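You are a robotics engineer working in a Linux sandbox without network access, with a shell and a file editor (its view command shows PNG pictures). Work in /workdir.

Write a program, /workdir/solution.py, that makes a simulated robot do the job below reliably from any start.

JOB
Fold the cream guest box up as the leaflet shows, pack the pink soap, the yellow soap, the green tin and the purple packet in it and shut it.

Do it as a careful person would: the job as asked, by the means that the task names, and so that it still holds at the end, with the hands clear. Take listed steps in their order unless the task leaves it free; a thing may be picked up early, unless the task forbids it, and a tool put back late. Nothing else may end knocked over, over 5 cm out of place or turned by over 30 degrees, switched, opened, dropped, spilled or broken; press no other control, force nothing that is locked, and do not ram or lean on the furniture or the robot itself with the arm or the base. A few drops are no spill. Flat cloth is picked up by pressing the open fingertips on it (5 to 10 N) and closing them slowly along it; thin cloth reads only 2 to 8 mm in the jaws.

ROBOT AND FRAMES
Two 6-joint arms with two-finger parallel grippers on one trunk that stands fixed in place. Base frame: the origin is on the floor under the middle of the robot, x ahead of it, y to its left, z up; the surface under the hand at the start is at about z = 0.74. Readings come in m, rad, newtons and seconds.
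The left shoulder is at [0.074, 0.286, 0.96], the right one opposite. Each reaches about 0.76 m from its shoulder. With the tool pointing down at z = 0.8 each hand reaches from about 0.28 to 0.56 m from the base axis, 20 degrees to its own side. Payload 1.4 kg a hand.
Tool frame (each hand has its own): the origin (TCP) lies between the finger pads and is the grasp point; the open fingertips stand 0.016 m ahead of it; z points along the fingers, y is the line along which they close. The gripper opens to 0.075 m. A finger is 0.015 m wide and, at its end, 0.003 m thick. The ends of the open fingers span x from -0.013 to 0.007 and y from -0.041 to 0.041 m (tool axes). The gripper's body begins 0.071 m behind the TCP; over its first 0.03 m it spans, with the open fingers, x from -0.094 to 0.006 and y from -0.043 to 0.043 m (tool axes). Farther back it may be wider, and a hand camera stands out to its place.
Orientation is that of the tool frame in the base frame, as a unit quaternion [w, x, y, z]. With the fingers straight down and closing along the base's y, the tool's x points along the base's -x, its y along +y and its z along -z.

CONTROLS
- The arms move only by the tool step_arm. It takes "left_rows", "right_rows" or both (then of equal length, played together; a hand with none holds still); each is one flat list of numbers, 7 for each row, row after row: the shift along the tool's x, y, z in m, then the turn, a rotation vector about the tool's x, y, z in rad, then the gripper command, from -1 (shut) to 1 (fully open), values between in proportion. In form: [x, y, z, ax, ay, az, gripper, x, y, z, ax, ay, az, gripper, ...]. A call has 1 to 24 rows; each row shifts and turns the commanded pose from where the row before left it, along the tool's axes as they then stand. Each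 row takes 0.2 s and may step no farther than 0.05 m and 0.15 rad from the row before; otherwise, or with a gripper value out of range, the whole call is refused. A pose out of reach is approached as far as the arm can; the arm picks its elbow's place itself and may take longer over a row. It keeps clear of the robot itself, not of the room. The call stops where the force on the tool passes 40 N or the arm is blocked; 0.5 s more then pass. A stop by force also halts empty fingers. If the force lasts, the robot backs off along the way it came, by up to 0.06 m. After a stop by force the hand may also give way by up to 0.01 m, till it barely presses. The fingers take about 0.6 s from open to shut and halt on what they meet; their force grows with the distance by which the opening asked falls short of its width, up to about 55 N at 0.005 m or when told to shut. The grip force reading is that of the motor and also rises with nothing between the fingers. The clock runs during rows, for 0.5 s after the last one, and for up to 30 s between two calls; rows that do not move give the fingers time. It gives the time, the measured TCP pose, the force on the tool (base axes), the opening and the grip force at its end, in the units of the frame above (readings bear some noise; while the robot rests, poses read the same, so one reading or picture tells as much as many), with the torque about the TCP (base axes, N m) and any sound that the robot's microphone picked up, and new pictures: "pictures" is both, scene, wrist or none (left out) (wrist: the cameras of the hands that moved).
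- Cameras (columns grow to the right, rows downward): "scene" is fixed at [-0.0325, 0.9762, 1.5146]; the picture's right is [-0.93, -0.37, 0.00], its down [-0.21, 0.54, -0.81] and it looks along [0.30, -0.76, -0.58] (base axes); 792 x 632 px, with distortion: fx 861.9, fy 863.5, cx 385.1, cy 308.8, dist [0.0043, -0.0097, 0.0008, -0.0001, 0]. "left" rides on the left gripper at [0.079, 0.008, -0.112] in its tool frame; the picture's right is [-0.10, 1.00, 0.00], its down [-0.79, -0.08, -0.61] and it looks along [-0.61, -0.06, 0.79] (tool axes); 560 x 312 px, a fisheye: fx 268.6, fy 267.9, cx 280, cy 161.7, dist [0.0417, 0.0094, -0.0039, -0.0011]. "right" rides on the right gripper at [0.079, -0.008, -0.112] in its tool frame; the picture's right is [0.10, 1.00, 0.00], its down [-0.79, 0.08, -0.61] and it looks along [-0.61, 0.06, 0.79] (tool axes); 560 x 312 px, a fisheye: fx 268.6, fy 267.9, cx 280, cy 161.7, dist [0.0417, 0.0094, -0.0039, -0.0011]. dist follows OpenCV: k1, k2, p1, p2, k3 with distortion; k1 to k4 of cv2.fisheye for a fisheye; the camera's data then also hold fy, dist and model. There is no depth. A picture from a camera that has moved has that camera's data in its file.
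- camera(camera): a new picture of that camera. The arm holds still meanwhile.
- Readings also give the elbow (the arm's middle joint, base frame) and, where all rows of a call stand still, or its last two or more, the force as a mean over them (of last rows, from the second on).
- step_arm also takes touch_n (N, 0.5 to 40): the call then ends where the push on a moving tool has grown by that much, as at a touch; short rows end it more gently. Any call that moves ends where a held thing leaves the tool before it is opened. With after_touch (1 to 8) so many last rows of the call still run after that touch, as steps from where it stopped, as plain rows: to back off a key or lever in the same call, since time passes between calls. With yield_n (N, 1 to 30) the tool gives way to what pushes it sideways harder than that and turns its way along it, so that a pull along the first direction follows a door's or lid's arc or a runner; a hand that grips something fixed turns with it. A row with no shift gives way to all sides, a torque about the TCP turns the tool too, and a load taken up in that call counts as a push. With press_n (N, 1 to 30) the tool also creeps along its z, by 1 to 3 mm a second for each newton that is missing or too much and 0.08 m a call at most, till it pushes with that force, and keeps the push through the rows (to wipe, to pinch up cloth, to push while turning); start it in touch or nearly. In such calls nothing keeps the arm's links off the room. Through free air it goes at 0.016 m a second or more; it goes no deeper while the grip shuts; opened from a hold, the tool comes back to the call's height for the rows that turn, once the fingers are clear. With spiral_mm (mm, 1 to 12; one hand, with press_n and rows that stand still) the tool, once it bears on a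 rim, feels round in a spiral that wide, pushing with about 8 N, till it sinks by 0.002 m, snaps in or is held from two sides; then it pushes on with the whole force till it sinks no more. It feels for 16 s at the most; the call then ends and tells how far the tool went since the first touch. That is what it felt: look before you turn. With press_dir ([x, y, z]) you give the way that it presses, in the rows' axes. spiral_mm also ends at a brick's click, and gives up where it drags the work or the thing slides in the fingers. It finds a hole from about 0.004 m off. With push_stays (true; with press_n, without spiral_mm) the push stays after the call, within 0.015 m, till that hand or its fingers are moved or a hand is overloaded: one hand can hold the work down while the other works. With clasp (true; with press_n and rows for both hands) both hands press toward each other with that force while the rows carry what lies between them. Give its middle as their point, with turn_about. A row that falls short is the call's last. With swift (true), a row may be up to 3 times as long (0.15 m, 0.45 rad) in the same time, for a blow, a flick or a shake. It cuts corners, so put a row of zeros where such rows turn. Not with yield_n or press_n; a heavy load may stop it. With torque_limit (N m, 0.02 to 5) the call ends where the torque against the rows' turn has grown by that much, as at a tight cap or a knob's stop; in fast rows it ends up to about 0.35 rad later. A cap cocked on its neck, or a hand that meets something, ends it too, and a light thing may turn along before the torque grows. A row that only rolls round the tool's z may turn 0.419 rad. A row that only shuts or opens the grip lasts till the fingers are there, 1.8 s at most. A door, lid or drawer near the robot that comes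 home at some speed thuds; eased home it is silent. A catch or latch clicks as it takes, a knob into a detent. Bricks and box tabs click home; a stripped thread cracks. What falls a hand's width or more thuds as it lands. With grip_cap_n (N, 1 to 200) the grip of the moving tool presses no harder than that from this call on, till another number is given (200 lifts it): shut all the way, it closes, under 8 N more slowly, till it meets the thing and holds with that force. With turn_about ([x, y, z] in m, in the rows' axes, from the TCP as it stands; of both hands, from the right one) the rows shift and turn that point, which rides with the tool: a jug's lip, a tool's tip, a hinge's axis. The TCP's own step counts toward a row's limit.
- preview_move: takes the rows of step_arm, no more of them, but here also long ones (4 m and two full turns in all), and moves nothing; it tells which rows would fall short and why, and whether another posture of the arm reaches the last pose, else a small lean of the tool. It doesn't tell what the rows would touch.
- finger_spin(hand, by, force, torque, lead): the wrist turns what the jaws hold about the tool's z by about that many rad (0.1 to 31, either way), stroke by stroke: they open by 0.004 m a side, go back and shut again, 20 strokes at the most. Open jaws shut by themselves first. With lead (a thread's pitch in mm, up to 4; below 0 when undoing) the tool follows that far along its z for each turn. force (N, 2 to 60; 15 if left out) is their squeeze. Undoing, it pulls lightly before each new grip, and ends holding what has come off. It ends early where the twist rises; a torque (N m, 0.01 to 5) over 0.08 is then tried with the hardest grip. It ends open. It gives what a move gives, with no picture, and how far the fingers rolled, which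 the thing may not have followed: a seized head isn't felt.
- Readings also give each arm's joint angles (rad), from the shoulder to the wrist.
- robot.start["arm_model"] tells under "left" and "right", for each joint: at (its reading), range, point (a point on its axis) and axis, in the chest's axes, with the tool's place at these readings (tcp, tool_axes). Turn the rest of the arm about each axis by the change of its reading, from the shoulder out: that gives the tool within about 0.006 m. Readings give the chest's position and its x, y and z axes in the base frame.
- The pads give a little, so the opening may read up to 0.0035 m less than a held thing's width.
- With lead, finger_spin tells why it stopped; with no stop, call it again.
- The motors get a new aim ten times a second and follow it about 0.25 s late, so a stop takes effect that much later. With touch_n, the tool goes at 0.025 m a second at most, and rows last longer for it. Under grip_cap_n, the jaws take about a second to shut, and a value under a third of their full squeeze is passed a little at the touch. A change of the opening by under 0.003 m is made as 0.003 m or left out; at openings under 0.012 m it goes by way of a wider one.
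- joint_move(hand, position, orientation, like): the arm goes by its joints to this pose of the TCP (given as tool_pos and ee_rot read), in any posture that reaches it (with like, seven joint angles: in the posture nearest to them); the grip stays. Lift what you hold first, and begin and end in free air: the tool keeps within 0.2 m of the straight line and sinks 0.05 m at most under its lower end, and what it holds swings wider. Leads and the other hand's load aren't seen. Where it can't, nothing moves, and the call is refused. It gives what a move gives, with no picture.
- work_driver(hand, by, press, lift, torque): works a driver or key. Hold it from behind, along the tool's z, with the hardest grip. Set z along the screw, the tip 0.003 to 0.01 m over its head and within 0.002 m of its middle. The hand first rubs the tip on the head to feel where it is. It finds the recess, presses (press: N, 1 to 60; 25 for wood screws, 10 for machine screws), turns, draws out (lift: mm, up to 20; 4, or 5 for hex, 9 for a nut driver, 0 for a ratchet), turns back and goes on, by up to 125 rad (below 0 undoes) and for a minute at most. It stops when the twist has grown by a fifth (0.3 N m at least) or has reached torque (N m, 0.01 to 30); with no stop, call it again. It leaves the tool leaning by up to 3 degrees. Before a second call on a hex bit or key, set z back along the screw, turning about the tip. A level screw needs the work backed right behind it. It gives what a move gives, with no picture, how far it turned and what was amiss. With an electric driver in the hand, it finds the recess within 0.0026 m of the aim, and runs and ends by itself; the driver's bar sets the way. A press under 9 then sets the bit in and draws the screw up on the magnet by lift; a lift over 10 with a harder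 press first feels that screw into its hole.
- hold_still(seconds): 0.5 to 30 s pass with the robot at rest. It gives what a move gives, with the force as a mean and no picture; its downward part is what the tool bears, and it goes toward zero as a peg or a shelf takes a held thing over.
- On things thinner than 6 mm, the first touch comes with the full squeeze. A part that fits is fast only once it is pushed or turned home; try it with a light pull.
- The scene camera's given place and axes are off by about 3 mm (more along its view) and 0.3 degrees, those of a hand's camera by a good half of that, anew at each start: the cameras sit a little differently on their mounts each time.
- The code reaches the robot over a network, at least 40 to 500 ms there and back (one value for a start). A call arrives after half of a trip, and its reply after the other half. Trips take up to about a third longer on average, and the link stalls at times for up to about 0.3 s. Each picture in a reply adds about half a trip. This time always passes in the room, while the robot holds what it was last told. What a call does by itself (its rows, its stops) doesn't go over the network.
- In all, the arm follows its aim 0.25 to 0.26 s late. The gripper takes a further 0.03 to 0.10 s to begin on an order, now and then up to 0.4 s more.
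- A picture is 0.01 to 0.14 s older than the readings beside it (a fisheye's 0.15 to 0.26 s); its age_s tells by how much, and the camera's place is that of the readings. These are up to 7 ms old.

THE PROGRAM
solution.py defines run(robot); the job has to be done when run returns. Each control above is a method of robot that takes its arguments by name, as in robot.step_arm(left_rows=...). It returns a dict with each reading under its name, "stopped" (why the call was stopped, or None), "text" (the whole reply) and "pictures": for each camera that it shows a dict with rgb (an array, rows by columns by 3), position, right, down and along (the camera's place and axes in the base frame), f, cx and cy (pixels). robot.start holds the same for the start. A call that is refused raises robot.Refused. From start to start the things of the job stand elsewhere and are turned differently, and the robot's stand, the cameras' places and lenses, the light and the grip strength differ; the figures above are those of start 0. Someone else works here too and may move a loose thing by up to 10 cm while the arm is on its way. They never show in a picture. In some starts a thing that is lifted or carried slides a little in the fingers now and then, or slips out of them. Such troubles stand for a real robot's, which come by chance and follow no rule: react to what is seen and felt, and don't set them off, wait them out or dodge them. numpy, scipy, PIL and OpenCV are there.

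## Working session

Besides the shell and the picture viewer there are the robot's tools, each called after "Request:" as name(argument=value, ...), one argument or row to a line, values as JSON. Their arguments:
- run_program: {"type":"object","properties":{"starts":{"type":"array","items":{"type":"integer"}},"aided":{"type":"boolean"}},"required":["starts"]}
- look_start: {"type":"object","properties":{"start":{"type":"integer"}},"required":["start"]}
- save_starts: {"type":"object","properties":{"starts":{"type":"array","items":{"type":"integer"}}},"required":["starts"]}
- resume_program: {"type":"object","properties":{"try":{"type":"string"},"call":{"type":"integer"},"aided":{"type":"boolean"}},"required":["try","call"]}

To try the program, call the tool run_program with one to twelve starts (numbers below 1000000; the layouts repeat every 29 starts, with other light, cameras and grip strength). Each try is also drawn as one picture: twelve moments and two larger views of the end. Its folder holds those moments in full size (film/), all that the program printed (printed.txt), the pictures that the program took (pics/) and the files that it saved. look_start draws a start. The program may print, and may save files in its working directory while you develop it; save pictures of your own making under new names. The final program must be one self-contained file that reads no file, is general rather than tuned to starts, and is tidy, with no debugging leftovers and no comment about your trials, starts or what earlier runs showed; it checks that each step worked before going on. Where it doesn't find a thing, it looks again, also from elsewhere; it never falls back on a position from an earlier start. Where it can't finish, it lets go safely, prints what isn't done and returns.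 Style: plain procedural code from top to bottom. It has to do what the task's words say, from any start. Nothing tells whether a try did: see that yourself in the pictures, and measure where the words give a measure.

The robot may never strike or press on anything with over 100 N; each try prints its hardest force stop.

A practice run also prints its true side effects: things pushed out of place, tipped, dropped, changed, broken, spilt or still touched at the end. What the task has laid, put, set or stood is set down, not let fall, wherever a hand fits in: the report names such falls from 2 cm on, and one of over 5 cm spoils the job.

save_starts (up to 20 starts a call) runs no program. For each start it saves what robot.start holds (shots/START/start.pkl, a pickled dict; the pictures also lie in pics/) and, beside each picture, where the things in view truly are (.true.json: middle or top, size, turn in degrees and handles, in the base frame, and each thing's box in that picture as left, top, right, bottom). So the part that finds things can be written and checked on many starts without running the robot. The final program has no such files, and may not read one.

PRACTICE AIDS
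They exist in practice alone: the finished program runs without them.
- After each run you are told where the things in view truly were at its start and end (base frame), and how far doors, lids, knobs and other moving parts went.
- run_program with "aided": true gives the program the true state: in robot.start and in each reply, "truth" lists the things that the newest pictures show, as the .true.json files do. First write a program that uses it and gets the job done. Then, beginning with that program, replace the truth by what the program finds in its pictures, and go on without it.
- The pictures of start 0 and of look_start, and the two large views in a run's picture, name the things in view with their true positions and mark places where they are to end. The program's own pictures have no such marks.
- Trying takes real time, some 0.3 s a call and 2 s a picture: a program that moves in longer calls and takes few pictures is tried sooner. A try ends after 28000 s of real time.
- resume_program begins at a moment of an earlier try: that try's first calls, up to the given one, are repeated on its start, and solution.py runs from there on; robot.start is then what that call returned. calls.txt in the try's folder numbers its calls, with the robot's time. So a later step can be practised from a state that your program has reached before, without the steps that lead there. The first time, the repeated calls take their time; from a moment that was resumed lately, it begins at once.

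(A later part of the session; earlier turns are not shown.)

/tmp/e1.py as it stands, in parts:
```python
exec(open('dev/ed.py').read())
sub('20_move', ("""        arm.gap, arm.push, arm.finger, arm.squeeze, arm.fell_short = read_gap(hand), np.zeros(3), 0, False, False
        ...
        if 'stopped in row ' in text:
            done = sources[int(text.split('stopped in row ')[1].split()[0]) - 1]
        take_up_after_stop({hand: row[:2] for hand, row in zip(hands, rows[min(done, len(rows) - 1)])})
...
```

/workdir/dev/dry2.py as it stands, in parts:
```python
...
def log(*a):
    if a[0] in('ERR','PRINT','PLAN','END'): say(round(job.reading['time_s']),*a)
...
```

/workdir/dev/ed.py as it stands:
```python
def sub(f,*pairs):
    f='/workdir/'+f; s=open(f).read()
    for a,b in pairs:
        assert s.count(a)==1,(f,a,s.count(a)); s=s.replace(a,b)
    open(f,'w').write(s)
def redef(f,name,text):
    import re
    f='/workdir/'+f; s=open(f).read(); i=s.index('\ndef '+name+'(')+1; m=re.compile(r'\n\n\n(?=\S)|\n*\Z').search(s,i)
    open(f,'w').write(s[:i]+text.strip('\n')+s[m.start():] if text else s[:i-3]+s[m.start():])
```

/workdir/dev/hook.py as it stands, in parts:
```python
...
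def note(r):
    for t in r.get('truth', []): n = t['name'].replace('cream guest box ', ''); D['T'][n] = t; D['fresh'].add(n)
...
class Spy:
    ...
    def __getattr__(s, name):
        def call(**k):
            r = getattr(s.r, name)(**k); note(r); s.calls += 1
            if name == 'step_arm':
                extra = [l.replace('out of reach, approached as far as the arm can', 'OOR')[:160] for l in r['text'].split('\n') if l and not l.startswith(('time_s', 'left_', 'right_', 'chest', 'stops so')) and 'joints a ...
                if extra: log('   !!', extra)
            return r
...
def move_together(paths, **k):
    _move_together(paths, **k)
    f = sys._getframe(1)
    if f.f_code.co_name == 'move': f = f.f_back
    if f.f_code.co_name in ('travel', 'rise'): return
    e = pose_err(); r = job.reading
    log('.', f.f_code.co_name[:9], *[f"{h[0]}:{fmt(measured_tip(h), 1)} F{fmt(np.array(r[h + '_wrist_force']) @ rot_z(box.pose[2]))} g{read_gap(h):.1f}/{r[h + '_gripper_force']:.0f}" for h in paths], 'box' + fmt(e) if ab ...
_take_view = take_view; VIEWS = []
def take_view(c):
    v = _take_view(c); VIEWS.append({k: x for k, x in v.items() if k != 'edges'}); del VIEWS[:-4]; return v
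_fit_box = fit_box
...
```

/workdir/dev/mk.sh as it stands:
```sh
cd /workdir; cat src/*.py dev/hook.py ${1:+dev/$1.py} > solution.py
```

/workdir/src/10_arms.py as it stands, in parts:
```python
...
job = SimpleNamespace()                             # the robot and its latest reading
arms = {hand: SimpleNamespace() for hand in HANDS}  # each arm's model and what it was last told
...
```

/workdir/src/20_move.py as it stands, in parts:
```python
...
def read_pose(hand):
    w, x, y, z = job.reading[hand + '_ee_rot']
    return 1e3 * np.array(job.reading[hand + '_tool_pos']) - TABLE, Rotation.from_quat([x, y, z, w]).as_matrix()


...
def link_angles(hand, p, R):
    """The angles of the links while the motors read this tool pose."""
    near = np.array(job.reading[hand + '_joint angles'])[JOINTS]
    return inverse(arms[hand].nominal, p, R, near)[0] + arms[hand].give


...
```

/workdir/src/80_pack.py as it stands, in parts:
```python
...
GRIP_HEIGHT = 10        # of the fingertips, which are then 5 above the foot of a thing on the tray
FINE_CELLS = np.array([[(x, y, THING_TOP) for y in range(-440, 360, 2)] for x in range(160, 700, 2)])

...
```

```bash
cd /workdir && sed -i "s#f='/workdir/'+f;#f='/workdir/'+(f if '/' in f else 'src/'+f+'.py');#" dev/ed.py && python3 /tmp/e1.py && python3 - <<'EOF'
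exec(open('dev/ed.py').read())
sub('20_move', ("done = sources[int(text.split('stopped in row ')[1].split()[0]) - 1]", "done = max(1, sources[int(text.split('stopped in row ')[1].split()[0]) - 1])"))
sub('80_pack', ("FINE_CELLS = np", "CARRY_HEIGHT = 62\nFINE_CELLS = np"))
sub('dev/hook.py', ("""    if f.f_code.co_name in ('travel', 'rise'): return
""", """    if f.f_code.co_name in ('travel', 'rise'):
        for h in paths:
            with open('track.txt', 'a') as o: o.write(f"{h[0] == 'r':d} " + ' '.join(f'{x:.4f}' for x in np.r_[job.reading['time_s'], arms[h].q, arms[h].heading, link_angles(h, *read_pose(h)) - arms[h].q]) + '\\n')
        return
"""), ("            if name == 'step_arm':", "            if name in ('step_arm', 'joint_move'):"),
("if extra: log('   !!', extra)", "if extra: log('   !!', name[0], [e.replace('; the commanded pose is now the measured one', '') for e in extra])"),
("            r = getattr(s.r, name)(**k); note(r); s.calls += 1\n", """            try: r = getattr(s.r, name)(**k)
            except s.Refused as e: log('   !! refused', name, str(e)[:150]); raise
            note(r); s.calls += 1
"""))
EOF
grep -n "fell_short" src/*.py dev/dry2.py dev/hook.py; sh dev/mk.sh; export OMP_NUM_THREADS=1 OPENBLAS_NUM_THREADS=1; cat dev/dry2.py | head -70; timeout 500 python3 dev/dry2.py 0 | tail -20
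```

```text
"""dry run of solution.py without physics: python3 dev/dry2.py start [edge far workx worky]"""
import sys,os; sys.path.insert(0,'/workdir/dev')
from vis0 import start,truth
import builtins
exec(compile(open('/workdir/solution.py').read(),'solution.py','exec'))
say=builtins.print; n=int(sys.argv[1]); A=[float(x) for x in sys.argv[2:]]; TR=truth(n); WORST={}
def log(*a):
    if a[0] in('ERR','PRINT','PLAN','END'): say(round(job.reading['time_s']),*a)
class Fake:
    def __init__(s):
        s.start=start(n); s.r=dict(s.start,text='',stopped=None); s.c=None
    def step_arm(s,**kw):
        rows={h:np.reshape(kw[h+'_rows'],(-1,7)) for h in HANDS if h+'_rows' in kw}; k=len(list(rows.values())[0])
        if s.c is None: s.c={h:read_pose(h) for h in HANDS}; s.q={h:np.array(s.r[h+'_joint angles'])[JOINTS] for h in HANDS}; s.g={h:75 for h in HANDS}
        f=sys._getframe(1); names=[]
        while f: names.append(f.f_code.co_name); f=f.f_back
        names=[x for x in names if x not in('call','play_rows','move_together','move','carefully','g')]; tag='<'.join(names[:3])
        for i in range(k):
            jm=9
            for h in rows:
                r=rows[h][i]; p,R=s.c[h]; s.c[h]=(p+R@r[:3]*1e3,R@rotation(r[3:6])); s.q[h],m=inverse(arms[h].nominal,*s.c[h],s.q[h]); s.g[h]=(r[6]+1)*37.5
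                if m<jm: jm=m; lim=arms[h].nominal['limits']; jn=h[0]+str(np.minimum(s.q[h]-lim[:,0],lim[:,1]-s.q[h]).argmin()+1)
            if i%2 and i<k-1: continue
            a,b=[np.vstack(arm_parts(arms[h].nominal,s.q[h],s.g[h])) for h in HANDS]
            ap=(np.linalg.norm(a[:,None,:3]-b[None,:,:3],axis=2)-a[:,None,3]-b[None,:,3]).min()
            for key,v,lo in (('apart',ap,8),('shelf',min(shelf_clearance((a if h=='left' else b)[:-2]) for h in rows),12),('joint '+jn,np.degrees(jm),3.5)):
                if v<lo: WORST[tag,key]=min(WORST.get((tag,key),99),round(v))
        for h in HANDS:
            p,R=forward(arms[h].nominal,arms[h].q-arms[h].give)[:2]; s.r[h+'_tool_pos']=(p+TABLE)/1e3; s.r[h+'_ee_rot']=np.roll(Rotation.from_matrix(R).as_quat(),1); s.r[h+'_joint angles']=np.insert(arms[h].q,2,0); s.r[h+'_gripper_width']=max(s.g[h],HELD[0] if h=='right' else 2)/1e3
        s.r['time_s']+=k*.2+.8; return dict(s.r)
    def hold_still(s,seconds): s.r['time_s']+=seconds; return dict(s.r)
    def camera(s,camera): return s.start
HELD=[2]
def find_blank(): b=TR['cream guest box']; box.pose=np.r_[np.array(b['centre'][:2])*1e3,b['yaw']]
def take_view(c): return {}
def match_blank(v): return dict(p=0,R=0)
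def refine_box(*a): return 0,0,100,90
def fit_arm(h,s): D['n'+h]=len(s); return 0
def survey_table():
    room.near_edge,fs=A[:2] if A else (200,620); room.far_side=np.where(CELL_Y>30,fs+.14*np.maximum(CELL_Y-110,0),796); room.clearance=np.full(CELLS.shape[:2],99.); say('cal',D['nleft'],D['nright'])
    for h in HANDS: step_aside(h)
if len(A)>2:
    def choose_work_place(): room.work_place=np.array([A[2],A[3],A[4] if len(A)>4 else 0])
def look(h,*loose): D['n']+=1
def mark(n): pass
_carefully=carefully
def carefully(h,step,*a):
    r=_carefully(h,step,*a); k=step.__name__
    if k in('pinch_up','turn_up','overbend'): box.folds[a[0].name]=dict(pinch_up=16,turn_up=55,overbend=87)[k]
    if k=='twist_ear': box.folds[ear_name(*a[:2])]=85
    if k=='raise_front': box.folds.update(zip(LOCKED_FRONT,(35,36,5)))
    if k=='lock_front': box.folds.update(zip(LOCKED_FRONT,(50,45,60)) if box.folds['front wall']<45 else LOCKED_FRONT)
    if k=='lift_lid': box.folds['back wall']=21
    if k=='raise_back_wall': box.folds.update({'back wall':48,'lid':13})
    if k=='lower_lid': box.folds.update({'back wall':88,'lid':67})
    if k=='tuck_flap': box.folds.update({'back wall':88,'lid':92,'lid flap':88})
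    return r
_free_lean=free_lean; LE=[]
def free_lean(flap,p,w,pose):
    r=_free_lean(flap,p,w,pose)
    if pose is box.pose and r!=w: LE.append(f'{SHORT[flap.name]}:{r}/{w}')
    return r
if os.path.exists('/workdir/dev/dry_pack.py'): exec(open('/workdir/dev/dry_pack.py').read())
os.chdir('/tmp'); run(Fake()); say('cal',D.get('nleft'),D.get('nright'),'looks',D['n'],*LE)
for k,v in WORST.items(): say('  ',*k,v)
cal 3 4
35 PLAN 377,99,-10 -> 405,130,-10 left side -90 work 370,145,0
53 PLAN 405,130,-10 -> 405,130,-10 left side -90 work 370,145,0
1288 PRINT the box is folded, packed and shut
cal 7 10 looks 59 LS:27.0/36 LS:9.375/10 RS:9.0/36 RS:8.75/10 lw:18.0/36 rw:18.0/36
```

Request:
run_program(
  starts=[88,90,91,94,96,97,98,100,104,109,112,115],
  aided=true,
)

```text
start 88: the program ran to its end; ended at 621 s after 336 calls; force stops 2, the hardest at 61 N; side effects: none; picture: runs/067_start88/film.png
truly, at the start (base frame, m): cream guest box middle [0.446, 0.125, 0.741], turned 13.0 degrees; pink soap middle [0.408, -0.189, 0.756], turned -116.0 degrees; cream guest box inside top [0.446, 0.127, 0.743], turned 13.0 degrees; yellow soap middle [0.37, -0.264, 0.756], turned -116.0 degrees; green tin middle [0.476, -0.223, 0.755], turned -116.0 degrees; purple packet middle [0.438, -0.298, 0.756], turned -116.0 degrees; cream guest box left side middle [0.343, 0.101, 0.741], turned to 0.0 degrees (shut 90.0, open 0.0); cherry wood tray middle [0.423, -0.243, 0.746], turned -116.0 degrees; cream guest box left front ear middle [0.363, 0.016, 0.741], turned to -0.0 degrees (shut 90.0, open 0.0); cream guest box left back ear middle [0.324, 0.185, 0.741], turned to 0.0 degrees (shut 90.0, open 0.0); cream guest box front wall middle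 [0.465, 0.041, 0.741], turned to -0.0 degrees (shut 90.0, open 0.0); cream guest box left lid wing middle [0.314, 0.269, 0.741], turned to 0.0 degrees (shut 90.0, open 0.0); cream guest box wall top middle [0.471, 0.019, 0.741], turned to -0.0 degrees (shut 90.0, open 0.0); cream guest box back wall middle [0.426, 0.209, 0.741], turned to -0.0 degrees (shut 90.0, open 0.0); cream guest box inner wall middle [0.476, -0.003, 0.741], turned to 0.0 degrees (shut 90.0, open 0.0); cream guest box lid middle [0.408, 0.288, 0.741], turned to 0.0 degrees (shut 90.0, open 0.0)
truly, at the end (base frame, m): cream guest box middle [0.376, 0.149, 0.742], turned -1.0 degrees; pink soap middle [0.408, -0.189, 0.756], turned -116.0 degrees; cream guest box inside top [0.376, 0.15, 0.743], turned -1.0 degrees; yellow soap middle [0.37, -0.264, 0.756], turned -116.0 degrees; green tin middle [0.476, -0.223, 0.755], turned -116.0 degrees; purple packet middle [0.438, -0.298, 0.756], turned -116.0 degrees; cream guest box lid flap middle [0.38, 0.393, 0.742], turned to 0.0 degrees (shut 90.0, open 0.0); cherry wood tray middle [0.423, -0.243, 0.746], turned -116.0 degrees; cream guest box left lid wing middle [0.283, 0.32, 0.742], turned to 0.1 degrees (shut 90.0, open 0.0); cream guest box lid middle [0.379, 0.316, 0.742], turned to 0.0 degrees (shut 90.0, open 0.0); cream guest box left back ear middle [0.31, 0.215, 0.763], turned to 86.8 degrees (shut 90.0, open 0.0); cream guest box back wall middle [0.377, 0.235, 0.742], turned to -0.0 degrees (shut 90.0, open 0.0); cream guest box right lid wing middle [0.475, 0.317, 0.742], turned to 0.1 degrees (shut 90.0, open 0.0); cream guest box right back ear middle [0.442, 0.212, 0.762], turned to 86.4 degrees (shut 90.0, open 0.0); cream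 guest box left side middle [0.287, 0.151, 0.761], turned to 83.5 degrees (shut 90.0, open 0.0); cream guest box wall top middle [0.374, 0.059, 0.776], turned to 55.7 degrees (shut 90.0, open 0.0)
truly, parts that move: cream guest box left side turns from 90 (shut) to 0 (open) degrees: 0 at the start, 0 to 139.7 on the way, 83.5 at the end; cream guest box left front ear turns from 90 (shut) to 0 (open) degrees: -0 at the start, -7.4 to 148 on the way, 87.4 at the end; cream guest box left back ear turns from 90 (shut) to 0 (open) degrees: 0 at the start, -7.7 to 146.2 on the way, 86.8 at the end; cream guest box front wall turns from 90 (shut) to 0 (open) degrees: -0 at the start, -4.1 to 90.6 on the way, 52.3 at the end; cream guest box left lid wing turns from 90 (shut) to 0 (open) degrees: 0 at the start, 0 to 0.1 on the way, 0.1 at the end; cream guest box wall top turns from 90 (shut) to 0 (open) degrees: -0 at the start, -0.1 to 98.4 on the way, 55.7 at the end; cream guest box back wall turns from 90 (shut) to 0 (open) degrees: -0 at the start, -0.3 to 1 on the way, -0 at the end; cream guest box inner wall turns from 90 (shut) to 0 (open) degrees: 0 at the start, -3.3 to 110.7 on the way, 59.9 at the end

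start 90: the program ran to its end; ended at 1342 s after 715 calls; force stops 0; side effects: none; picture: runs/067_start90/film.png
truly, at the start (base frame, m): cream guest box middle [0.477, 0.217, 0.741], turned 34.0 degrees; pink soap middle [0.35, -0.181, 0.756], turned -13.0 degrees; cream guest box inside top [0.476, 0.218, 0.743], turned 34.0 degrees; yellow soap middle [0.432, -0.199, 0.756], turned -13.0 degrees; green tin middle [0.366, -0.107, 0.755], turned -13.0 degrees; purple packet middle [0.448, -0.125, 0.756], turned -13.0 degrees; cherry wood tray middle [0.399, -0.153, 0.746], turned -13.0 degrees; cream guest box left back ear middle [0.342, 0.228, 0.741], turned to 0.0 degrees (shut 90.0, open 0.0); cream guest box left side middle [0.39, 0.157, 0.741], turned to 0.0 degrees (shut 90.0, open 0.0); cream guest box left lid wing middle [0.302, 0.303, 0.741], turned to 0.0 degrees (shut 90.0, open 0.0); cream guest box left front ear middle [0.439, 0.085, 0.741], turned to -0.0 degrees (shut 90.0, open 0.0); cream guest box back wall middle [0.429, 0.288, 0.741], turned to -0.0 degrees (shut 90.0, open 0.0); cream guest box lid middle [0.383, 0.355, 0.741], turned to -0.0 degrees (shut 90.0, open 0.0); cream guest box front wall middle [0.526, 0.146, 0.741], turned to -0.0 degrees (shut 90.0, open 0.0); cream guest box wall top middle [0.539, 0.127, 0.741], turned to -0.0 degrees (shut 90.0, open 0.0); cream guest box inner wall middle [0.551, 0.108, 0.741], turned to 0.0 degrees (shut 90.0, open 0.0)
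truly, at the end (base frame, m): cream guest box middle [0.383, 0.113, 0.741], turned -1.0 degrees; pink soap middle [0.339, 0.145, 0.754], turned 16.0 degrees; cream guest box inside top [0.383, 0.114, 0.743], turned -1.0 degrees; yellow soap middle [0.354, 0.089, 0.754], turned 15.0 degrees; green tin middle [0.397, 0.141, 0.753], turned 11.0 degrees; purple packet middle [0.426, 0.09, 0.754], turned 1.0 degrees; cherry wood tray middle [0.399, -0.153, 0.746], turned -13.0 degrees; cream guest box left lid wing middle [0.301, 0.172, 0.83], turned to 88.4 degrees (shut 90.0, open 0.0); cream guest box lid middle [0.383, 0.185, 0.832], turned to 54.0 degrees (shut 90.0, open 0.0); cream guest box lid flap middle [0.383, 0.157, 0.901], turned to 28.1 degrees (shut 90.0, open 0.0); cream guest box left back ear middle [0.319, 0.178, 0.761], turned to 87.2 degrees (shut 90.0, open 0.0); cream guest box back wall middle [0.383, 0.191, 0.757], turned to 52.5 degrees (shut 90.0, open 0.0); cream guest box right lid wing middle [0.465, 0.17, 0.83], turned to 90.3 degrees (shut 90.0, open 0.0); cream guest box wall top middle [0.382, 0.049, 0.781], turned to 84.3 degrees (shut 90.0, open 0.0); cream guest box front wall middle [0.382, 0.046, 0.761], turned to 89.2 degrees (shut 90.0, open 0.0); cream guest box inner wall middle [0.382, 0.053, 0.762], turned to 94.6 degrees (shut 90.0, open 0.0)
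truly, parts that move: cream guest box left back ear turns from 90 (shut) to 0 (open) degrees: 0 at the start, -10.7 to 146.4 on the way, 87.2 at the end; cream guest box left side turns from 90 (shut) to 0 (open) degrees: 0 at the start, 0 to 141.1 on the way, 88.6 at the end; cream guest box left lid wing turns from 90 (shut) to 0 (open) degrees: 0 at the start, 0 to 156.1 on the way, 88.4 at the end; cream guest box left front ear turns from 90 (shut) to 0 (open) degrees: -0 at the start, -10.3 to 146.8 on the way, 89.5 at the end; cream guest box back wall turns from 90 (shut) to 0 (open) degrees: -0 at the start, -0.3 to 90.7 on the way, 52.5 at the end; cream guest box lid turns from 90 (shut) to 0 (open) degrees: -0 at the start, -2.5 to 89.9 on the way, 54 at the end; cream guest box front wall turns from 90 (shut) to 0 (open) degrees: -0 at the start, -2.1 to 90.9 on the way, 89.2 at the end; cream guest box wall top turns from 90 (shut) to 0 (open) degrees: -0 at the start, -0.2 to 98.7 on the way, 84.3 at the end

start 91: the program ran to its end; ended at 745 s after 387 calls; force stops 2, the hardest at 81 N; side effects: none; picture: runs/067_start91/film.png
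truly, at the start (base frame, m): cream guest box middle [0.478, 0.199, 0.741], turned -18.0 degrees; pink soap middle [0.398, -0.18, 0.756], turned 12.0 degrees; cream guest box inside top [0.479, 0.201, 0.743], turned -18.0 degrees; yellow soap middle [0.48, -0.163, 0.756], turned 12.0 degrees; green tin middle [0.383, -0.105, 0.755], turned 12.0 degrees; purple packet middle [0.465, -0.088, 0.756], turned 12.0 degrees; cherry wood tray middle [0.432, -0.134, 0.746], turned 12.0 degrees; cream guest box left front ear middle [0.351, 0.148, 0.741], turned to -0.0 degrees (shut 90.0, open 0.0); cream guest box left side middle [0.377, 0.232, 0.741], turned to 0.0 degrees (shut 90.0, open 0.0); cream guest box front wall middle [0.452, 0.117, 0.741], turned to -0.0 degrees (shut 90.0, open 0.0); cream guest box wall top middle [0.445, 0.095, 0.741], turned to -0.0 degrees (shut 90.0, open 0.0); cream guest box inner wall middle [0.438, 0.074, 0.741], turned to 0.0 degrees (shut 90.0, open 0.0); cream guest box left back ear middle [0.404, 0.313, 0.741], turned to 0.0 degrees (shut 90.0, open 0.0); cream guest box back wall middle [0.505, 0.281, 0.741], turned to -0.0 degrees (shut 90.0, open 0.0); cream guest box right front ear middle [0.552, 0.083, 0.741], turned to -0.0 degrees (shut 90.0, open 0.0); cream guest box left lid wing middle [0.439, 0.39, 0.741], turned to 0.0 degrees (shut 90.0, open 0.0)
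truly, at the end (base frame, m): cream guest box middle [0.384, 0.149, 0.742], turned -3.0 degrees; pink soap middle [0.398, -0.18, 0.756], turned 12.0 degrees; cream guest box inside top [0.385, 0.151, 0.743], turned -3.0 degrees; yellow soap middle [0.48, -0.163, 0.756], turned 12.0 degrees; green tin middle [0.383, -0.105, 0.755], turned 12.0 degrees; purple packet middle [0.465, -0.088, 0.756], turned 12.0 degrees; cream guest box left lid wing middle [0.297, 0.324, 0.742], turned to 0.0 degrees (shut 90.0, open 0.0); cream guest box lid flap middle [0.398, 0.393, 0.742], turned to 0.0 degrees (shut 90.0, open 0.0); cream guest box lid middle [0.393, 0.316, 0.742], turned to -0.0 degrees (shut 90.0, open 0.0); cherry wood tray middle [0.432, -0.134, 0.746], turned 12.0 degrees; cream guest box left back ear middle [0.322, 0.217, 0.763], turned to 86.9 degrees (shut 90.0, open 0.0); cream guest box back wall middle [0.389, 0.235, 0.742], turned to 0.0 degrees (shut 90.0, open 0.0); cream guest box right lid wing middle [0.49, 0.313, 0.742], turned to 0.2 degrees (shut 90.0, open 0.0); cream guest box right back ear middle [0.454, 0.21, 0.763], turned to 87.1 degrees (shut 90.0, open 0.0); cream guest box left side middle [0.296, 0.154, 0.761], turned to 85.0 degrees (shut 90.0, open 0.0); cream guest box wall top middle [0.379, 0.057, 0.774], turned to 55.2 degrees (shut 90.0, open 0.0)
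truly, parts that move: cream guest box left front ear turns from 90 (shut) to 0 (open) degrees: -0 at the start, -12.4 to 146.7 on the way, 87.4 at the end; cream guest box left side turns from 90 (shut) to 0 (open) degrees: 0 at the start, 0 to 142 on the way, 85 at the end; cream guest box front wall turns from 90 (shut) to 0 (open) degrees: -0 at the start, -2.3 to 90.8 on the way, 48.4 at the end; cream guest box wall top turns from 90 (shut) to 0 (open) degrees: -0 at the start, -0.1 to 98.7 on the way, 55.2 at the end; cream guest box inner wall turns from 90 (shut) to 0 (open) degrees: 0 at the start, -4 to 81.1 on the way, 46.3 at the end; cream guest box left back ear turns from 90 (shut) to 0 (open) degrees: 0 at the start, -12.7 to 146.3 on the way, 86.9 at the end; cream guest box back wall turns from 90 (shut) to 0 (open) degrees: -0 at the start, -0.2 to 9.3 on the way, 0 at the end; cream guest box right front ear turns from 90 (shut) to 0 (open) degrees: -0 at the start, -10.8 to 146.5 on the way, 87.2 at the end

start 94: the program ran to its end; ended at 1297 s after 750 calls; force stops 0; side effects: none; picture: runs/067_start94/film.png
truly, at the start (base frame, m): cream guest box middle [0.403, 0.089, 0.741], turned 25.0 degrees; pink soap middle [0.398, -0.178, 0.756], turned -123.0 degrees; cream guest box inside top [0.403, 0.091, 0.743], turned 25.0 degrees; yellow soap middle [0.352, -0.249, 0.756], turned -123.0 degrees; green tin middle [0.462, -0.219, 0.755], turned -123.0 degrees; purple packet middle [0.416, -0.29, 0.756], turned -123.0 degrees; cream guest box left side middle [0.307, 0.045, 0.741], turned to 0.0 degrees (shut 90.0, open 0.0); cherry wood tray middle [0.407, -0.234, 0.746], turned -123.0 degrees; cream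 guest box left back ear middle [0.272, 0.123, 0.741], turned to 0.0 degrees (shut 90.0, open 0.0); cream guest box left front ear middle [0.344, -0.034, 0.741], turned to -0.0 degrees (shut 90.0, open 0.0); cream guest box back wall middle [0.368, 0.168, 0.741], turned to -0.0 degrees (shut 90.0, open 0.0); cream guest box left lid wing middle [0.245, 0.203, 0.741], turned to 0.0 degrees (shut 90.0, open 0.0); cream guest box front wall middle [0.439, 0.011, 0.741], turned to -0.0 degrees (shut 90.0, open 0.0); cream guest box wall top middle [0.449, -0.01, 0.741], turned to -0.0 degrees (shut 90.0, open 0.0); cream guest box inner wall middle [0.458, -0.03, 0.741], turned to 0.0 degrees (shut 90.0, open 0.0); cream guest box lid middle [0.334, 0.241, 0.741], turned to 0.0 degrees (shut 90.0, open 0.0)
truly, at the end (base frame, m): cream guest box middle [0.382, 0.103, 0.741], turned 0.0 degrees; pink soap middle [0.338, 0.131, 0.754], turned -93.0 degrees; cream guest box inside top [0.382, 0.104, 0.743], turned 0.0 degrees; yellow soap middle [0.357, 0.076, 0.754], turned -93.0 degrees; green tin middle [0.398, 0.13, 0.753], turned -94.0 degrees; purple packet middle [0.428, 0.08, 0.754], turned -89.0 degrees; cherry wood tray middle [0.407, -0.234, 0.746], turned -123.0 degrees; cream guest box lid middle [0.383, 0.177, 0.832], turned to 53.1 degrees (shut 90.0, open 0.0); cream guest box left lid wing middle [0.3, 0.163, 0.83], turned to 86.7 degrees (shut 90.0, open 0.0); cream guest box lid flap middle [0.382, 0.149, 0.901], turned to 33.5 degrees (shut 90.0, open 0.0); cream guest box left back ear middle [0.318, 0.167, 0.761], turned to 87.0 degrees (shut 90.0, open 0.0); cream guest box back wall middle [0.383, 0.181, 0.757], turned to 52.4 degrees (shut 90.0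, open 0.0); cream guest box right lid wing middle [0.464, 0.162, 0.83], turned to 90.5 degrees (shut 90.0, open 0.0); cream guest box right back ear middle [0.447, 0.167, 0.761], turned to 87.4 degrees (shut 90.0, open 0.0); cream guest box wall top middle [0.382, 0.039, 0.781], turned to 83.5 degrees (shut 90.0, open 0.0); cream guest box left side middle [0.295, 0.103, 0.761], turned to 88.6 degrees (shut 90.0, open 0.0)
truly, parts that move: cream guest box left side turns from 90 (shut) to 0 (open) degrees: 0 at the start, 0 to 140.3 on the way, 88.6 at the end; cream guest box left back ear turns from 90 (shut) to 0 (open) degrees: 0 at the start, -9 to 146.1 on the way, 87 at the end; cream guest box left front ear turns from 90 (shut) to 0 (open) degrees: -0 at the start, -8.7 to 147.4 on the way, 89.5 at the end; cream guest box back wall turns from 90 (shut) to 0 (open) degrees: -0 at the start, -0.2 to 90.7 on the way, 52.4 at the end; cream guest box left lid wing turns from 90 (shut) to 0 (open) degrees: 0 at the start, 0 to 163.3 on the way, 86.7 at the end; cream guest box front wall turns from 90 (shut) to 0 (open) degrees: -0 at the start, -1.9 to 90.8 on the way, 89.2 at the end; cream guest box wall top turns from 90 (shut) to 0 (open) degrees: -0 at the start, -0.1 to 98.5 on the way, 83.5 at the end; cream guest box inner wall turns from 90 (shut) to 0 (open) degrees: 0 at the start, -3.8 to 110.6 on the way, 95.3 at the end

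start 96: the program ran to its end; ended at 1278 s after 738 calls; force stops 1, the hardest at 40 N; side effects: none; picture: runs/067_start96/film.png
truly, at the start (base frame, m): cream guest box middle [0.519, 0.1, 0.741], turned 77.0 degrees; pink soap middle [0.52, -0.294, 0.756], turned 78.0 degrees; cream guest box inside top [0.517, 0.1, 0.743], turned 77.0 degrees; yellow soap middle [0.537, -0.212, 0.756], turned 78.0 degrees; green tin middle [0.446, -0.279, 0.755], turned 78.0 degrees; purple packet middle [0.463, -0.196, 0.756], turned 78.0 degrees; cream guest box left lid wing middle [0.332, 0.044, 0.741], turned to 0.0 degrees (shut 90.0, open 0.0); cream guest box lid flap middle [0.281, 0.154, 0.741], turned to 0.0 degrees (shut 90.0, open 0.0); cream guest box lid middle [0.356, 0.137, 0.741], turned to 0.0 degrees (shut 90.0, open 0.0); muddy handkerchief middle [0.147, -0.632, 0.761], its own corners [[0.267, -0.552, 0.761], [0.074, -0.512, 0.761], [0.033, -0.707, 0.761], [0.226, -0.747, 0.761]], 100% lying open; cream guest box left back ear middle [0.412, 0.016, 0.741], turned to 0.0 degrees (shut 90.0, open 0.0); cream guest box back wall middle [0.435, 0.119, 0.741], turned to -0.0 degrees (shut 90.0, open 0.0); cream guest box right lid wing middle [0.375, 0.232, 0.741], turned to 0.0 degrees (shut 90.0, open 0.0); cream guest box right back ear middle [0.459, 0.222, 0.741], turned to 0.0 degrees (shut 90.0, open 0.0); cream guest box left side middle [0.495, -0.004, 0.741], turned to 0.0 degrees (shut 90.0, open 0.0); cream guest box right side middle [0.543, 0.203, 0.741], turned to 0.0 degrees (shut 90.0, open 0.0)
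truly, at the end (base frame, m): cream guest box middle [0.379, 0.083, 0.741], turned -8.0 degrees; cream guest box inside top [0.379, 0.085, 0.743], turned -8.0 degrees; cherry wood tray middle [0.491, -0.245, 0.746], turned 78.0 degrees; cream guest box wall top middle [0.37, 0.02, 0.781], turned to 84.9 degrees (shut 90.0, open 0.0); cream guest box left back ear middle [0.324, 0.155, 0.761], turned to 89.6 degrees (shut 90.0, open 0.0); cream guest box front wall middle [0.37, 0.017, 0.761], turned to 89.2 degrees (shut 90.0, open 0.0); cream guest box left front ear middle [0.308, 0.029, 0.761], turned to 89.5 degrees (shut 90.0, open 0.0); cream guest box inner wall middle [0.371, 0.024, 0.762], turned to 94.0 degrees (shut 90.0, open 0.0); cream guest box back wall middle [0.388, 0.15, 0.761], turned to 87.0 degrees (shut 90.0, open 0.0); cream guest box left lid wing middle [0.3, 0.099, 0.763], turned to 97.7 degrees (shut 90.0, open 0.0); cream guest box left side middle [0.293, 0.095, 0.761], turned to 89.7 degrees (shut 90.0, open 0.0); cream guest box lid middle [0.38, 0.09, 0.777], turned to 96.0 degrees (shut 90.0, open 0.0); cream guest box right side middle [0.465, 0.071, 0.761], turned to 89.7 degrees (shut 90.0, open 0.0); cream guest box right lid wing middle [0.461, 0.077, 0.763], turned to 89.7 degrees (shut 90.0, open 0.0); muddy handkerchief middle [0.147, -0.632, 0.761], its own corners [[0.267, -0.552, 0.761], [0.074, -0.512, 0.761], [0.033, -0.707, 0.761], [0.226, -0.747, 0.761]], 100% lying open
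truly, parts that move: cream guest box left lid wing turns from 90 (shut) to 0 (open) degrees: 0 at the start, 0 to 165.6 on the way, 97.7 at the end; cream guest box lid flap turns from 90 (shut) to 0 (open) degrees: 0 at the start, 0 to 107.3 on the way, 83.3 at the end; cream guest box lid turns from 90 (shut) to 0 (open) degrees: 0 at the start, -2.1 to 96 on the way, 96 at the end; cream guest box left back ear turns from 90 (shut) to 0 (open) degrees: 0 at the start, -8.8 to 146.3 on the way, 89.6 at the end; cream guest box back wall turns from 90 (shut) to 0 (open) degrees: -0 at the start, -0.5 to 90.7 on the way, 87 at the end; cream guest box right lid wing turns from 90 (shut) to 0 (open) degrees: 0 at the start, 0 to 162.3 on the way, 89.7 at the end; cream guest box right back ear turns from 90 (shut) to 0 (open) degrees: 0 at the start, -23.4 to 146.2 on the way, 90.1 at the end; cream guest box left side turns from 90 (shut) to 0 (open) degrees: 0 at the start, 0 to 140.2 on the way, 89.7 at the end

start 97: the program ran to its end; ended at 1558 s after 812 calls; force stops 1, the hardest at 40 N; side effects: none; picture: runs/067_start97/film.png
truly, at the start (base frame, m): cream guest box middle [0.47, 0.163, 0.741], turned -173.0 degrees; pink soap middle [0.329, -0.213, 0.756], turned -16.0 degrees; cream guest box inside top [0.47, 0.161, 0.743], turned -173.0 degrees; yellow soap middle [0.409, -0.237, 0.756], turned -16.0 degrees; green tin middle [0.35, -0.14, 0.755], turned -16.0 degrees; purple packet middle [0.43, -0.164, 0.756], turned -16.0 degrees; cream guest box right side middle [0.364, 0.15, 0.741], turned to 0.0 degrees (shut 90.0, open 0.0); cream guest box right back ear middle [0.375, 0.065, 0.741], turned to 0.0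 degrees (shut 90.0, open 0.0); cream guest box right front ear middle [0.354, 0.237, 0.741], turned to -0.0 degrees (shut 90.0, open 0.0); cream guest box right lid wing middle [0.395, -0.018, 0.741], turned to 0.0 degrees (shut 90.0, open 0.0); cherry wood tray middle [0.38, -0.189, 0.746], turned -16.0 degrees; cream guest box back wall middle [0.48, 0.077, 0.741], turned to -0.0 degrees (shut 90.0, open 0.0); cream guest box front wall middle [0.459, 0.248, 0.741], turned to -0.0 degrees (shut 90.0, open 0.0); cream guest box lid middle [0.49, -0.003, 0.741], turned to 0.0 degrees (shut 90.0, open 0.0); cream guest box wall top middle [0.456, 0.271, 0.741], turned to -0.0 degrees (shut 90.0, open 0.0); cream guest box inner wall middle [0.454, 0.293, 0.741], turned to 0.0 degrees (shut 90.0, open 0.0)
truly, at the end (base frame, m): cream guest box middle [0.372, 0.101, 0.741], turned -2.0 degrees; pink soap middle [0.328, 0.131, 0.754], turned 9.0 degrees; cream guest box inside top [0.372, 0.103, 0.743], turned -2.0 degrees; yellow soap middle [0.346, 0.075, 0.754], turned 8.0 degrees; green tin middle [0.388, 0.132, 0.753], turned 12.0 degrees; purple packet middle [0.417, 0.079, 0.754], turned -1.0 degrees; cherry wood tray middle [0.38, -0.189, 0.746], turned -16.0 degrees; cream guest box left lid wing middle [0.292, 0.163, 0.831], turned to 89.7 degrees (shut 90.0, open 0.0); cream guest box lid middle [0.374, 0.175, 0.832], turned to 52.7 degrees (shut 90.0, open 0.0); cream guest box lid flap middle [0.373, 0.147, 0.9], turned to 38.2 degrees (shut 90.0, open 0.0); cream guest box left back ear middle [0.309, 0.167, 0.761], turned to 87.2 degrees (shut 90.0, open 0.0); cream guest box back wall middle [0.374, 0.18, 0.757], turned to 52.5 degrees (shut 90.0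, open 0.0); cream guest box wall top middle [0.37, 0.037, 0.781], turned to 84.0 degrees (shut 90.0, open 0.0); cream guest box front wall middle [0.37, 0.034, 0.761], turned to 89.2 degrees (shut 90.0, open 0.0); cream guest box right lid wing middle [0.456, 0.158, 0.831], turned to 89.4 degrees (shut 90.0, open 0.0); cream guest box right back ear middle [0.438, 0.163, 0.761], turned to 87.1 degrees (shut 90.0, open 0.0)
truly, parts that move: cream guest box right side turns from 90 (shut) to 0 (open) degrees: 0 at the start, 0 to 146.3 on the way, 88.6 at the end; cream guest box right back ear turns from 90 (shut) to 0 (open) degrees: 0 at the start, -24.1 to 146.1 on the way, 87.1 at the end; cream guest box right front ear turns from 90 (shut) to 0 (open) degrees: -0 at the start, -23.6 to 147.1 on the way, 89.5 at the end; cream guest box right lid wing turns from 90 (shut) to 0 (open) degrees: 0 at the start, 0 to 164.2 on the way, 89.4 at the end; cream guest box back wall turns from 90 (shut) to 0 (open) degrees: -0 at the start, -0.2 to 90.7 on the way, 52.5 at the end; cream guest box front wall turns from 90 (shut) to 0 (open) degrees: -0 at the start, -2.8 to 90.7 on the way, 89.2 at the end; cream guest box lid turns from 90 (shut) to 0 (open) degrees: 0 at the start, -2.6 to 88.9 on the way, 52.7 at the end; cream guest box wall top turns from 90 (shut) to 0 (open) degrees: -0 at the start, -0.1 to 98.5 on the way, 84 at the end

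start 98: the program ran to its end; ended at 1192 s after 685 calls; force stops 1, the hardest at 40 N; side effects: none; picture: runs/067_start98/film.png
truly, at the start (base frame, m): cream guest box middle [0.55, 0.217, 0.741], turned 44.0 degrees; pink soap middle [0.386, -0.158, 0.756], turned -6.0 degrees; cream guest box inside top [0.549, 0.219, 0.743], turned 44.0 degrees; yellow soap middle [0.47, -0.167, 0.756], turned -6.0 degrees; green tin middle [0.394, -0.083, 0.755], turned -6.0 degrees; purple packet middle [0.477, -0.091, 0.756], turned -6.0 degrees; cream guest box left lid wing middle [0.363, 0.274, 0.741], turned to 0.0 degrees (shut 90.0, open 0.0); cream guest box left back ear middle [0.415, 0.206, 0.741], turned to 0.0 degrees (shut 90.0, open 0.0); cream guest box left side middle [0.473, 0.144, 0.741], turned to 0.0 degrees (shut 90.0, open 0.0); damp guest towel middle [0.502, -0.621, 0.775], its own corners [[0.594, -0.591, 0.763], [0.494, -0.536, 0.763], [0.344, -0.714, 0.763], [0.599, -0.728, 0.764]], 49% lying open; cream guest box lid middle [0.435, 0.338, 0.741], turned to 0.0 degrees (shut 90.0, open 0.0); cream guest box back wall middle [0.491, 0.28, 0.741], turned to -0.0 degrees (shut 90.0, open 0.0); muddy handkerchief middle [0.148, -0.582, 0.761], its own corners [[0.267, -0.502, 0.761], [0.074, -0.462, 0.761], [0.033, -0.657, 0.761], [0.226, -0.696, 0.761]], 100% lying open; cream guest box lid flap middle [0.382, 0.394, 0.741], turned to 0.0 degrees (shut 90.0, open 0.0); cream guest box left front ear middle [0.534, 0.081, 0.741], turned to -0.0 degrees (shut 90.0, open 0.0); cream guest box right lid wing middle [0.503, 0.407, 0.741], turned to 0.0 degrees (shut 90.0, open 0.0)
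truly, at the end (base frame, m): cream guest box middle [0.376, 0.081, 0.741], turned -5.0 degrees; pink soap middle [0.337, 0.118, 0.754], turned 30.0 degrees; cream guest box inside top [0.376, 0.083, 0.743], turned -5.0 degrees; yellow soap middle [0.35, 0.066, 0.754], turned 30.0 degrees; green tin middle [0.393, 0.116, 0.753], turned 29.0 degrees; purple packet middle [0.419, 0.061, 0.754], turned -5.0 degrees; cherry wood tray middle [0.432, -0.125, 0.746], turned -6.0 degrees; cream guest box left lid wing middle [0.301, 0.164, 0.836], turned to 88.8 degrees (shut 90.0, open 0.0); cream guest box lid flap middle [0.383, 0.159, 0.904], turned to 53.1 degrees (shut 90.0, open 0.0); cream guest box lid middle [0.384, 0.171, 0.833], turned to 39.4 degrees (shut 90.0, open 0.0); cream guest box wall top middle [0.368, -0.01, 0.774], turned to 55.6 degrees (shut 90.0, open 0.0); cream guest box inner wall middle [0.37, 0.01, 0.783], turned to 60.2 degrees (shut 90.0, open 0.0); cream guest box front wall middle [0.369, 0.002, 0.756], turned to 49.1 degrees (shut 90.0, open 0.0); cream guest box left front ear middle [0.308, 0.023, 0.762], turned to 87.5 degrees (shut 90.0, open 0.0); cream guest box left back ear middle [0.317, 0.151, 0.762], turned to 87.3 degrees (shut 90.0, open 0.0); cream guest box back wall middle [0.383, 0.16, 0.757], turned to 51.0 degrees (shut 90.0, open 0.0)
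truly, parts that move: cream guest box left lid wing turns from 90 (shut) to 0 (open) degrees: 0 at the start, 0 to 160.5 on the way, 88.8 at the end; cream guest box left back ear turns from 90 (shut) to 0 (open) degrees: 0 at the start, -26.9 to 146.6 on the way, 87.3 at the end; cream guest box left side turns from 90 (shut) to 0 (open) degrees: 0 at the start, 0 to 147.3 on the way, 87.6 at the end; cream guest box lid turns from 90 (shut) to 0 (open) degrees: 0 at the start, -2.3 to 69.5 on the way, 39.4 at the end; cream guest box back wall turns from 90 (shut) to 0 (open) degrees: -0 at the start, -0.4 to 90.9 on the way, 51 at the end; cream guest box lid flap turns from 90 (shut) to 0 (open) degrees: 0 at the start, 0 to 105.6 on the way, 53.1 at the end; cream guest box left front ear turns from 90 (shut) to 0 (open) degrees: -0 at the start, -26.4 to 147.1 on the way, 87.5 at the end; cream guest box right lid wing turns from 90 (shut) to 0 (open) degrees: 0 at the start, 0 to 172 on the way, 90.3 at the end

start 100: the program ran to its end; ended at 1616 s after 813 calls; force stops 1, the hardest at 48 N; side effects: none; picture: runs/067_start100/film.png
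truly, at the start (base frame, m): cream guest box middle [0.391, 0.182, 0.741], turned -30.0 degrees; pink soap middle [0.397, -0.226, 0.756], turned 19.0 degrees; cream guest box inside top [0.391, 0.184, 0.743], turned -30.0 degrees; yellow soap middle [0.476, -0.199, 0.756], turned 19.0 degrees; green tin middle [0.372, -0.154, 0.755], turned 19.0 degrees; purple packet middle [0.451, -0.127, 0.756], turned 19.0 degrees; cream guest box wall top middle [0.335, 0.088, 0.741], turned to -0.0 degrees (shut 90.0, open 0.0); cream guest box front wall middle [0.347, 0.108, 0.741], turned to -0.0 degrees (shut 90.0, open 0.0); cream guest box inner wall middle [0.324, 0.069, 0.741], turned to 0.0 degrees (shut 90.0, open 0.0); cream guest box left front ear middle [0.255, 0.16, 0.741], turned to -0.0 degrees (shut 90.0, open 0.0); damp guest towel middle [0.402, -0.672, 0.775], its own corners [[0.493, -0.641, 0.763], [0.394, -0.586, 0.763], [0.244, -0.764, 0.763], [0.499, -0.778, 0.764]], 49% lying open; cream guest box left side middle [0.299, 0.236, 0.741], turned to 0.0 degrees (shut 90.0, open 0.0); cream guest box right front ear middle [0.438, 0.053, 0.741], turned to -0.0 degrees (shut 90.0, open 0.0); cream guest box right side middle [0.482, 0.129, 0.741], turned to 0.0 degrees (shut 90.0, open 0.0); cream guest box back wall middle [0.434, 0.257, 0.741], turned to -0.0 degrees (shut 90.0, open 0.0); cream guest box left back ear middle [0.342, 0.31, 0.741], turned to 0.0 degrees (shut 90.0, open 0.0)
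truly, at the end (base frame, m): cream guest box middle [0.374, 0.085, 0.741], turned 0.0 degrees; pink soap middle [0.33, 0.113, 0.754], turned 47.0 degrees; cream guest box inside top [0.374, 0.086, 0.743], turned 0.0 degrees; yellow soap middle [0.349, 0.064, 0.754], turned 49.0 degrees; green tin middle [0.39, 0.115, 0.753], turned 50.0 degrees; purple packet middle [0.42, 0.061, 0.754], turned 90.0 degrees; cherry wood tray middle [0.424, -0.177, 0.746], turned 19.0 degrees; cream guest box lid middle [0.373, 0.157, 0.832], turned to 54.3 degrees (shut 90.0, open 0.0); cream guest box left lid wing middle [0.291, 0.142, 0.83], turned to 87.9 degrees (shut 90.0, open 0.0); cream guest box lid flap middle [0.374, 0.128, 0.901], turned to 29.7 degrees (shut 90.0, open 0.0); cream guest box left back ear middle [0.309, 0.148, 0.761], turned to 87.6 degrees (shut 90.0, open 0.0); cream guest box back wall middle [0.373, 0.163, 0.757], turned to 52.6 degrees (shut 90.0, open 0.0); cream guest box wall top middle [0.374, 0.021, 0.781], turned to 84.8 degrees (shut 90.0, open 0.0); cream guest box right lid wing middle [0.455, 0.143, 0.83], turned to 91.8 degrees (shut 90.0, open 0.0); cream guest box front wall middle [0.374, 0.018, 0.761], turned to 89.2 degrees (shut 90.0, open 0.0); cream guest box right back ear middle [0.438, 0.149, 0.761], turned to 87.6 degrees (shut 90.0, open 0.0)
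truly, parts that move: cream guest box wall top turns from 90 (shut) to 0 (open) degrees: -0 at the start, -0.1 to 98.1 on the way, 84.8 at the end; cream guest box front wall turns from 90 (shut) to 0 (open) degrees: -0 at the start, -1.8 to 90.1 on the way, 89.2 at the end; cream guest box inner wall turns from 90 (shut) to 0 (open) degrees: 0 at the start, -4.6 to 111 on the way, 94.1 at the end; cream guest box left front ear turns from 90 (shut) to 0 (open) degrees: -0 at the start, -18.9 to 146.8 on the way, 89.5 at the end; cream guest box left side turns from 90 (shut) to 0 (open) degrees: 0 at the start, 0 to 144.6 on the way, 88.6 at the end; cream guest box right front ear turns from 90 (shut) to 0 (open) degrees: -0 at the start, -68.5 to 145.9 on the way, 89.5 at the end; cream guest box right side turns from 90 (shut) to 0 (open) degrees: 0 at the start, 0 to 159.5 on the way, 89.7 at the end; cream guest box back wall turns from 90 (shut) to 0 (open) degrees: -0 at the start, -0.2 to 90.7 on the way, 52.6 at the end

start 104: the program ran to its end; ended at 1468 s after 811 calls; force stops 0; side effects: guest cap is still touched; picture: runs/067_start104/film.png
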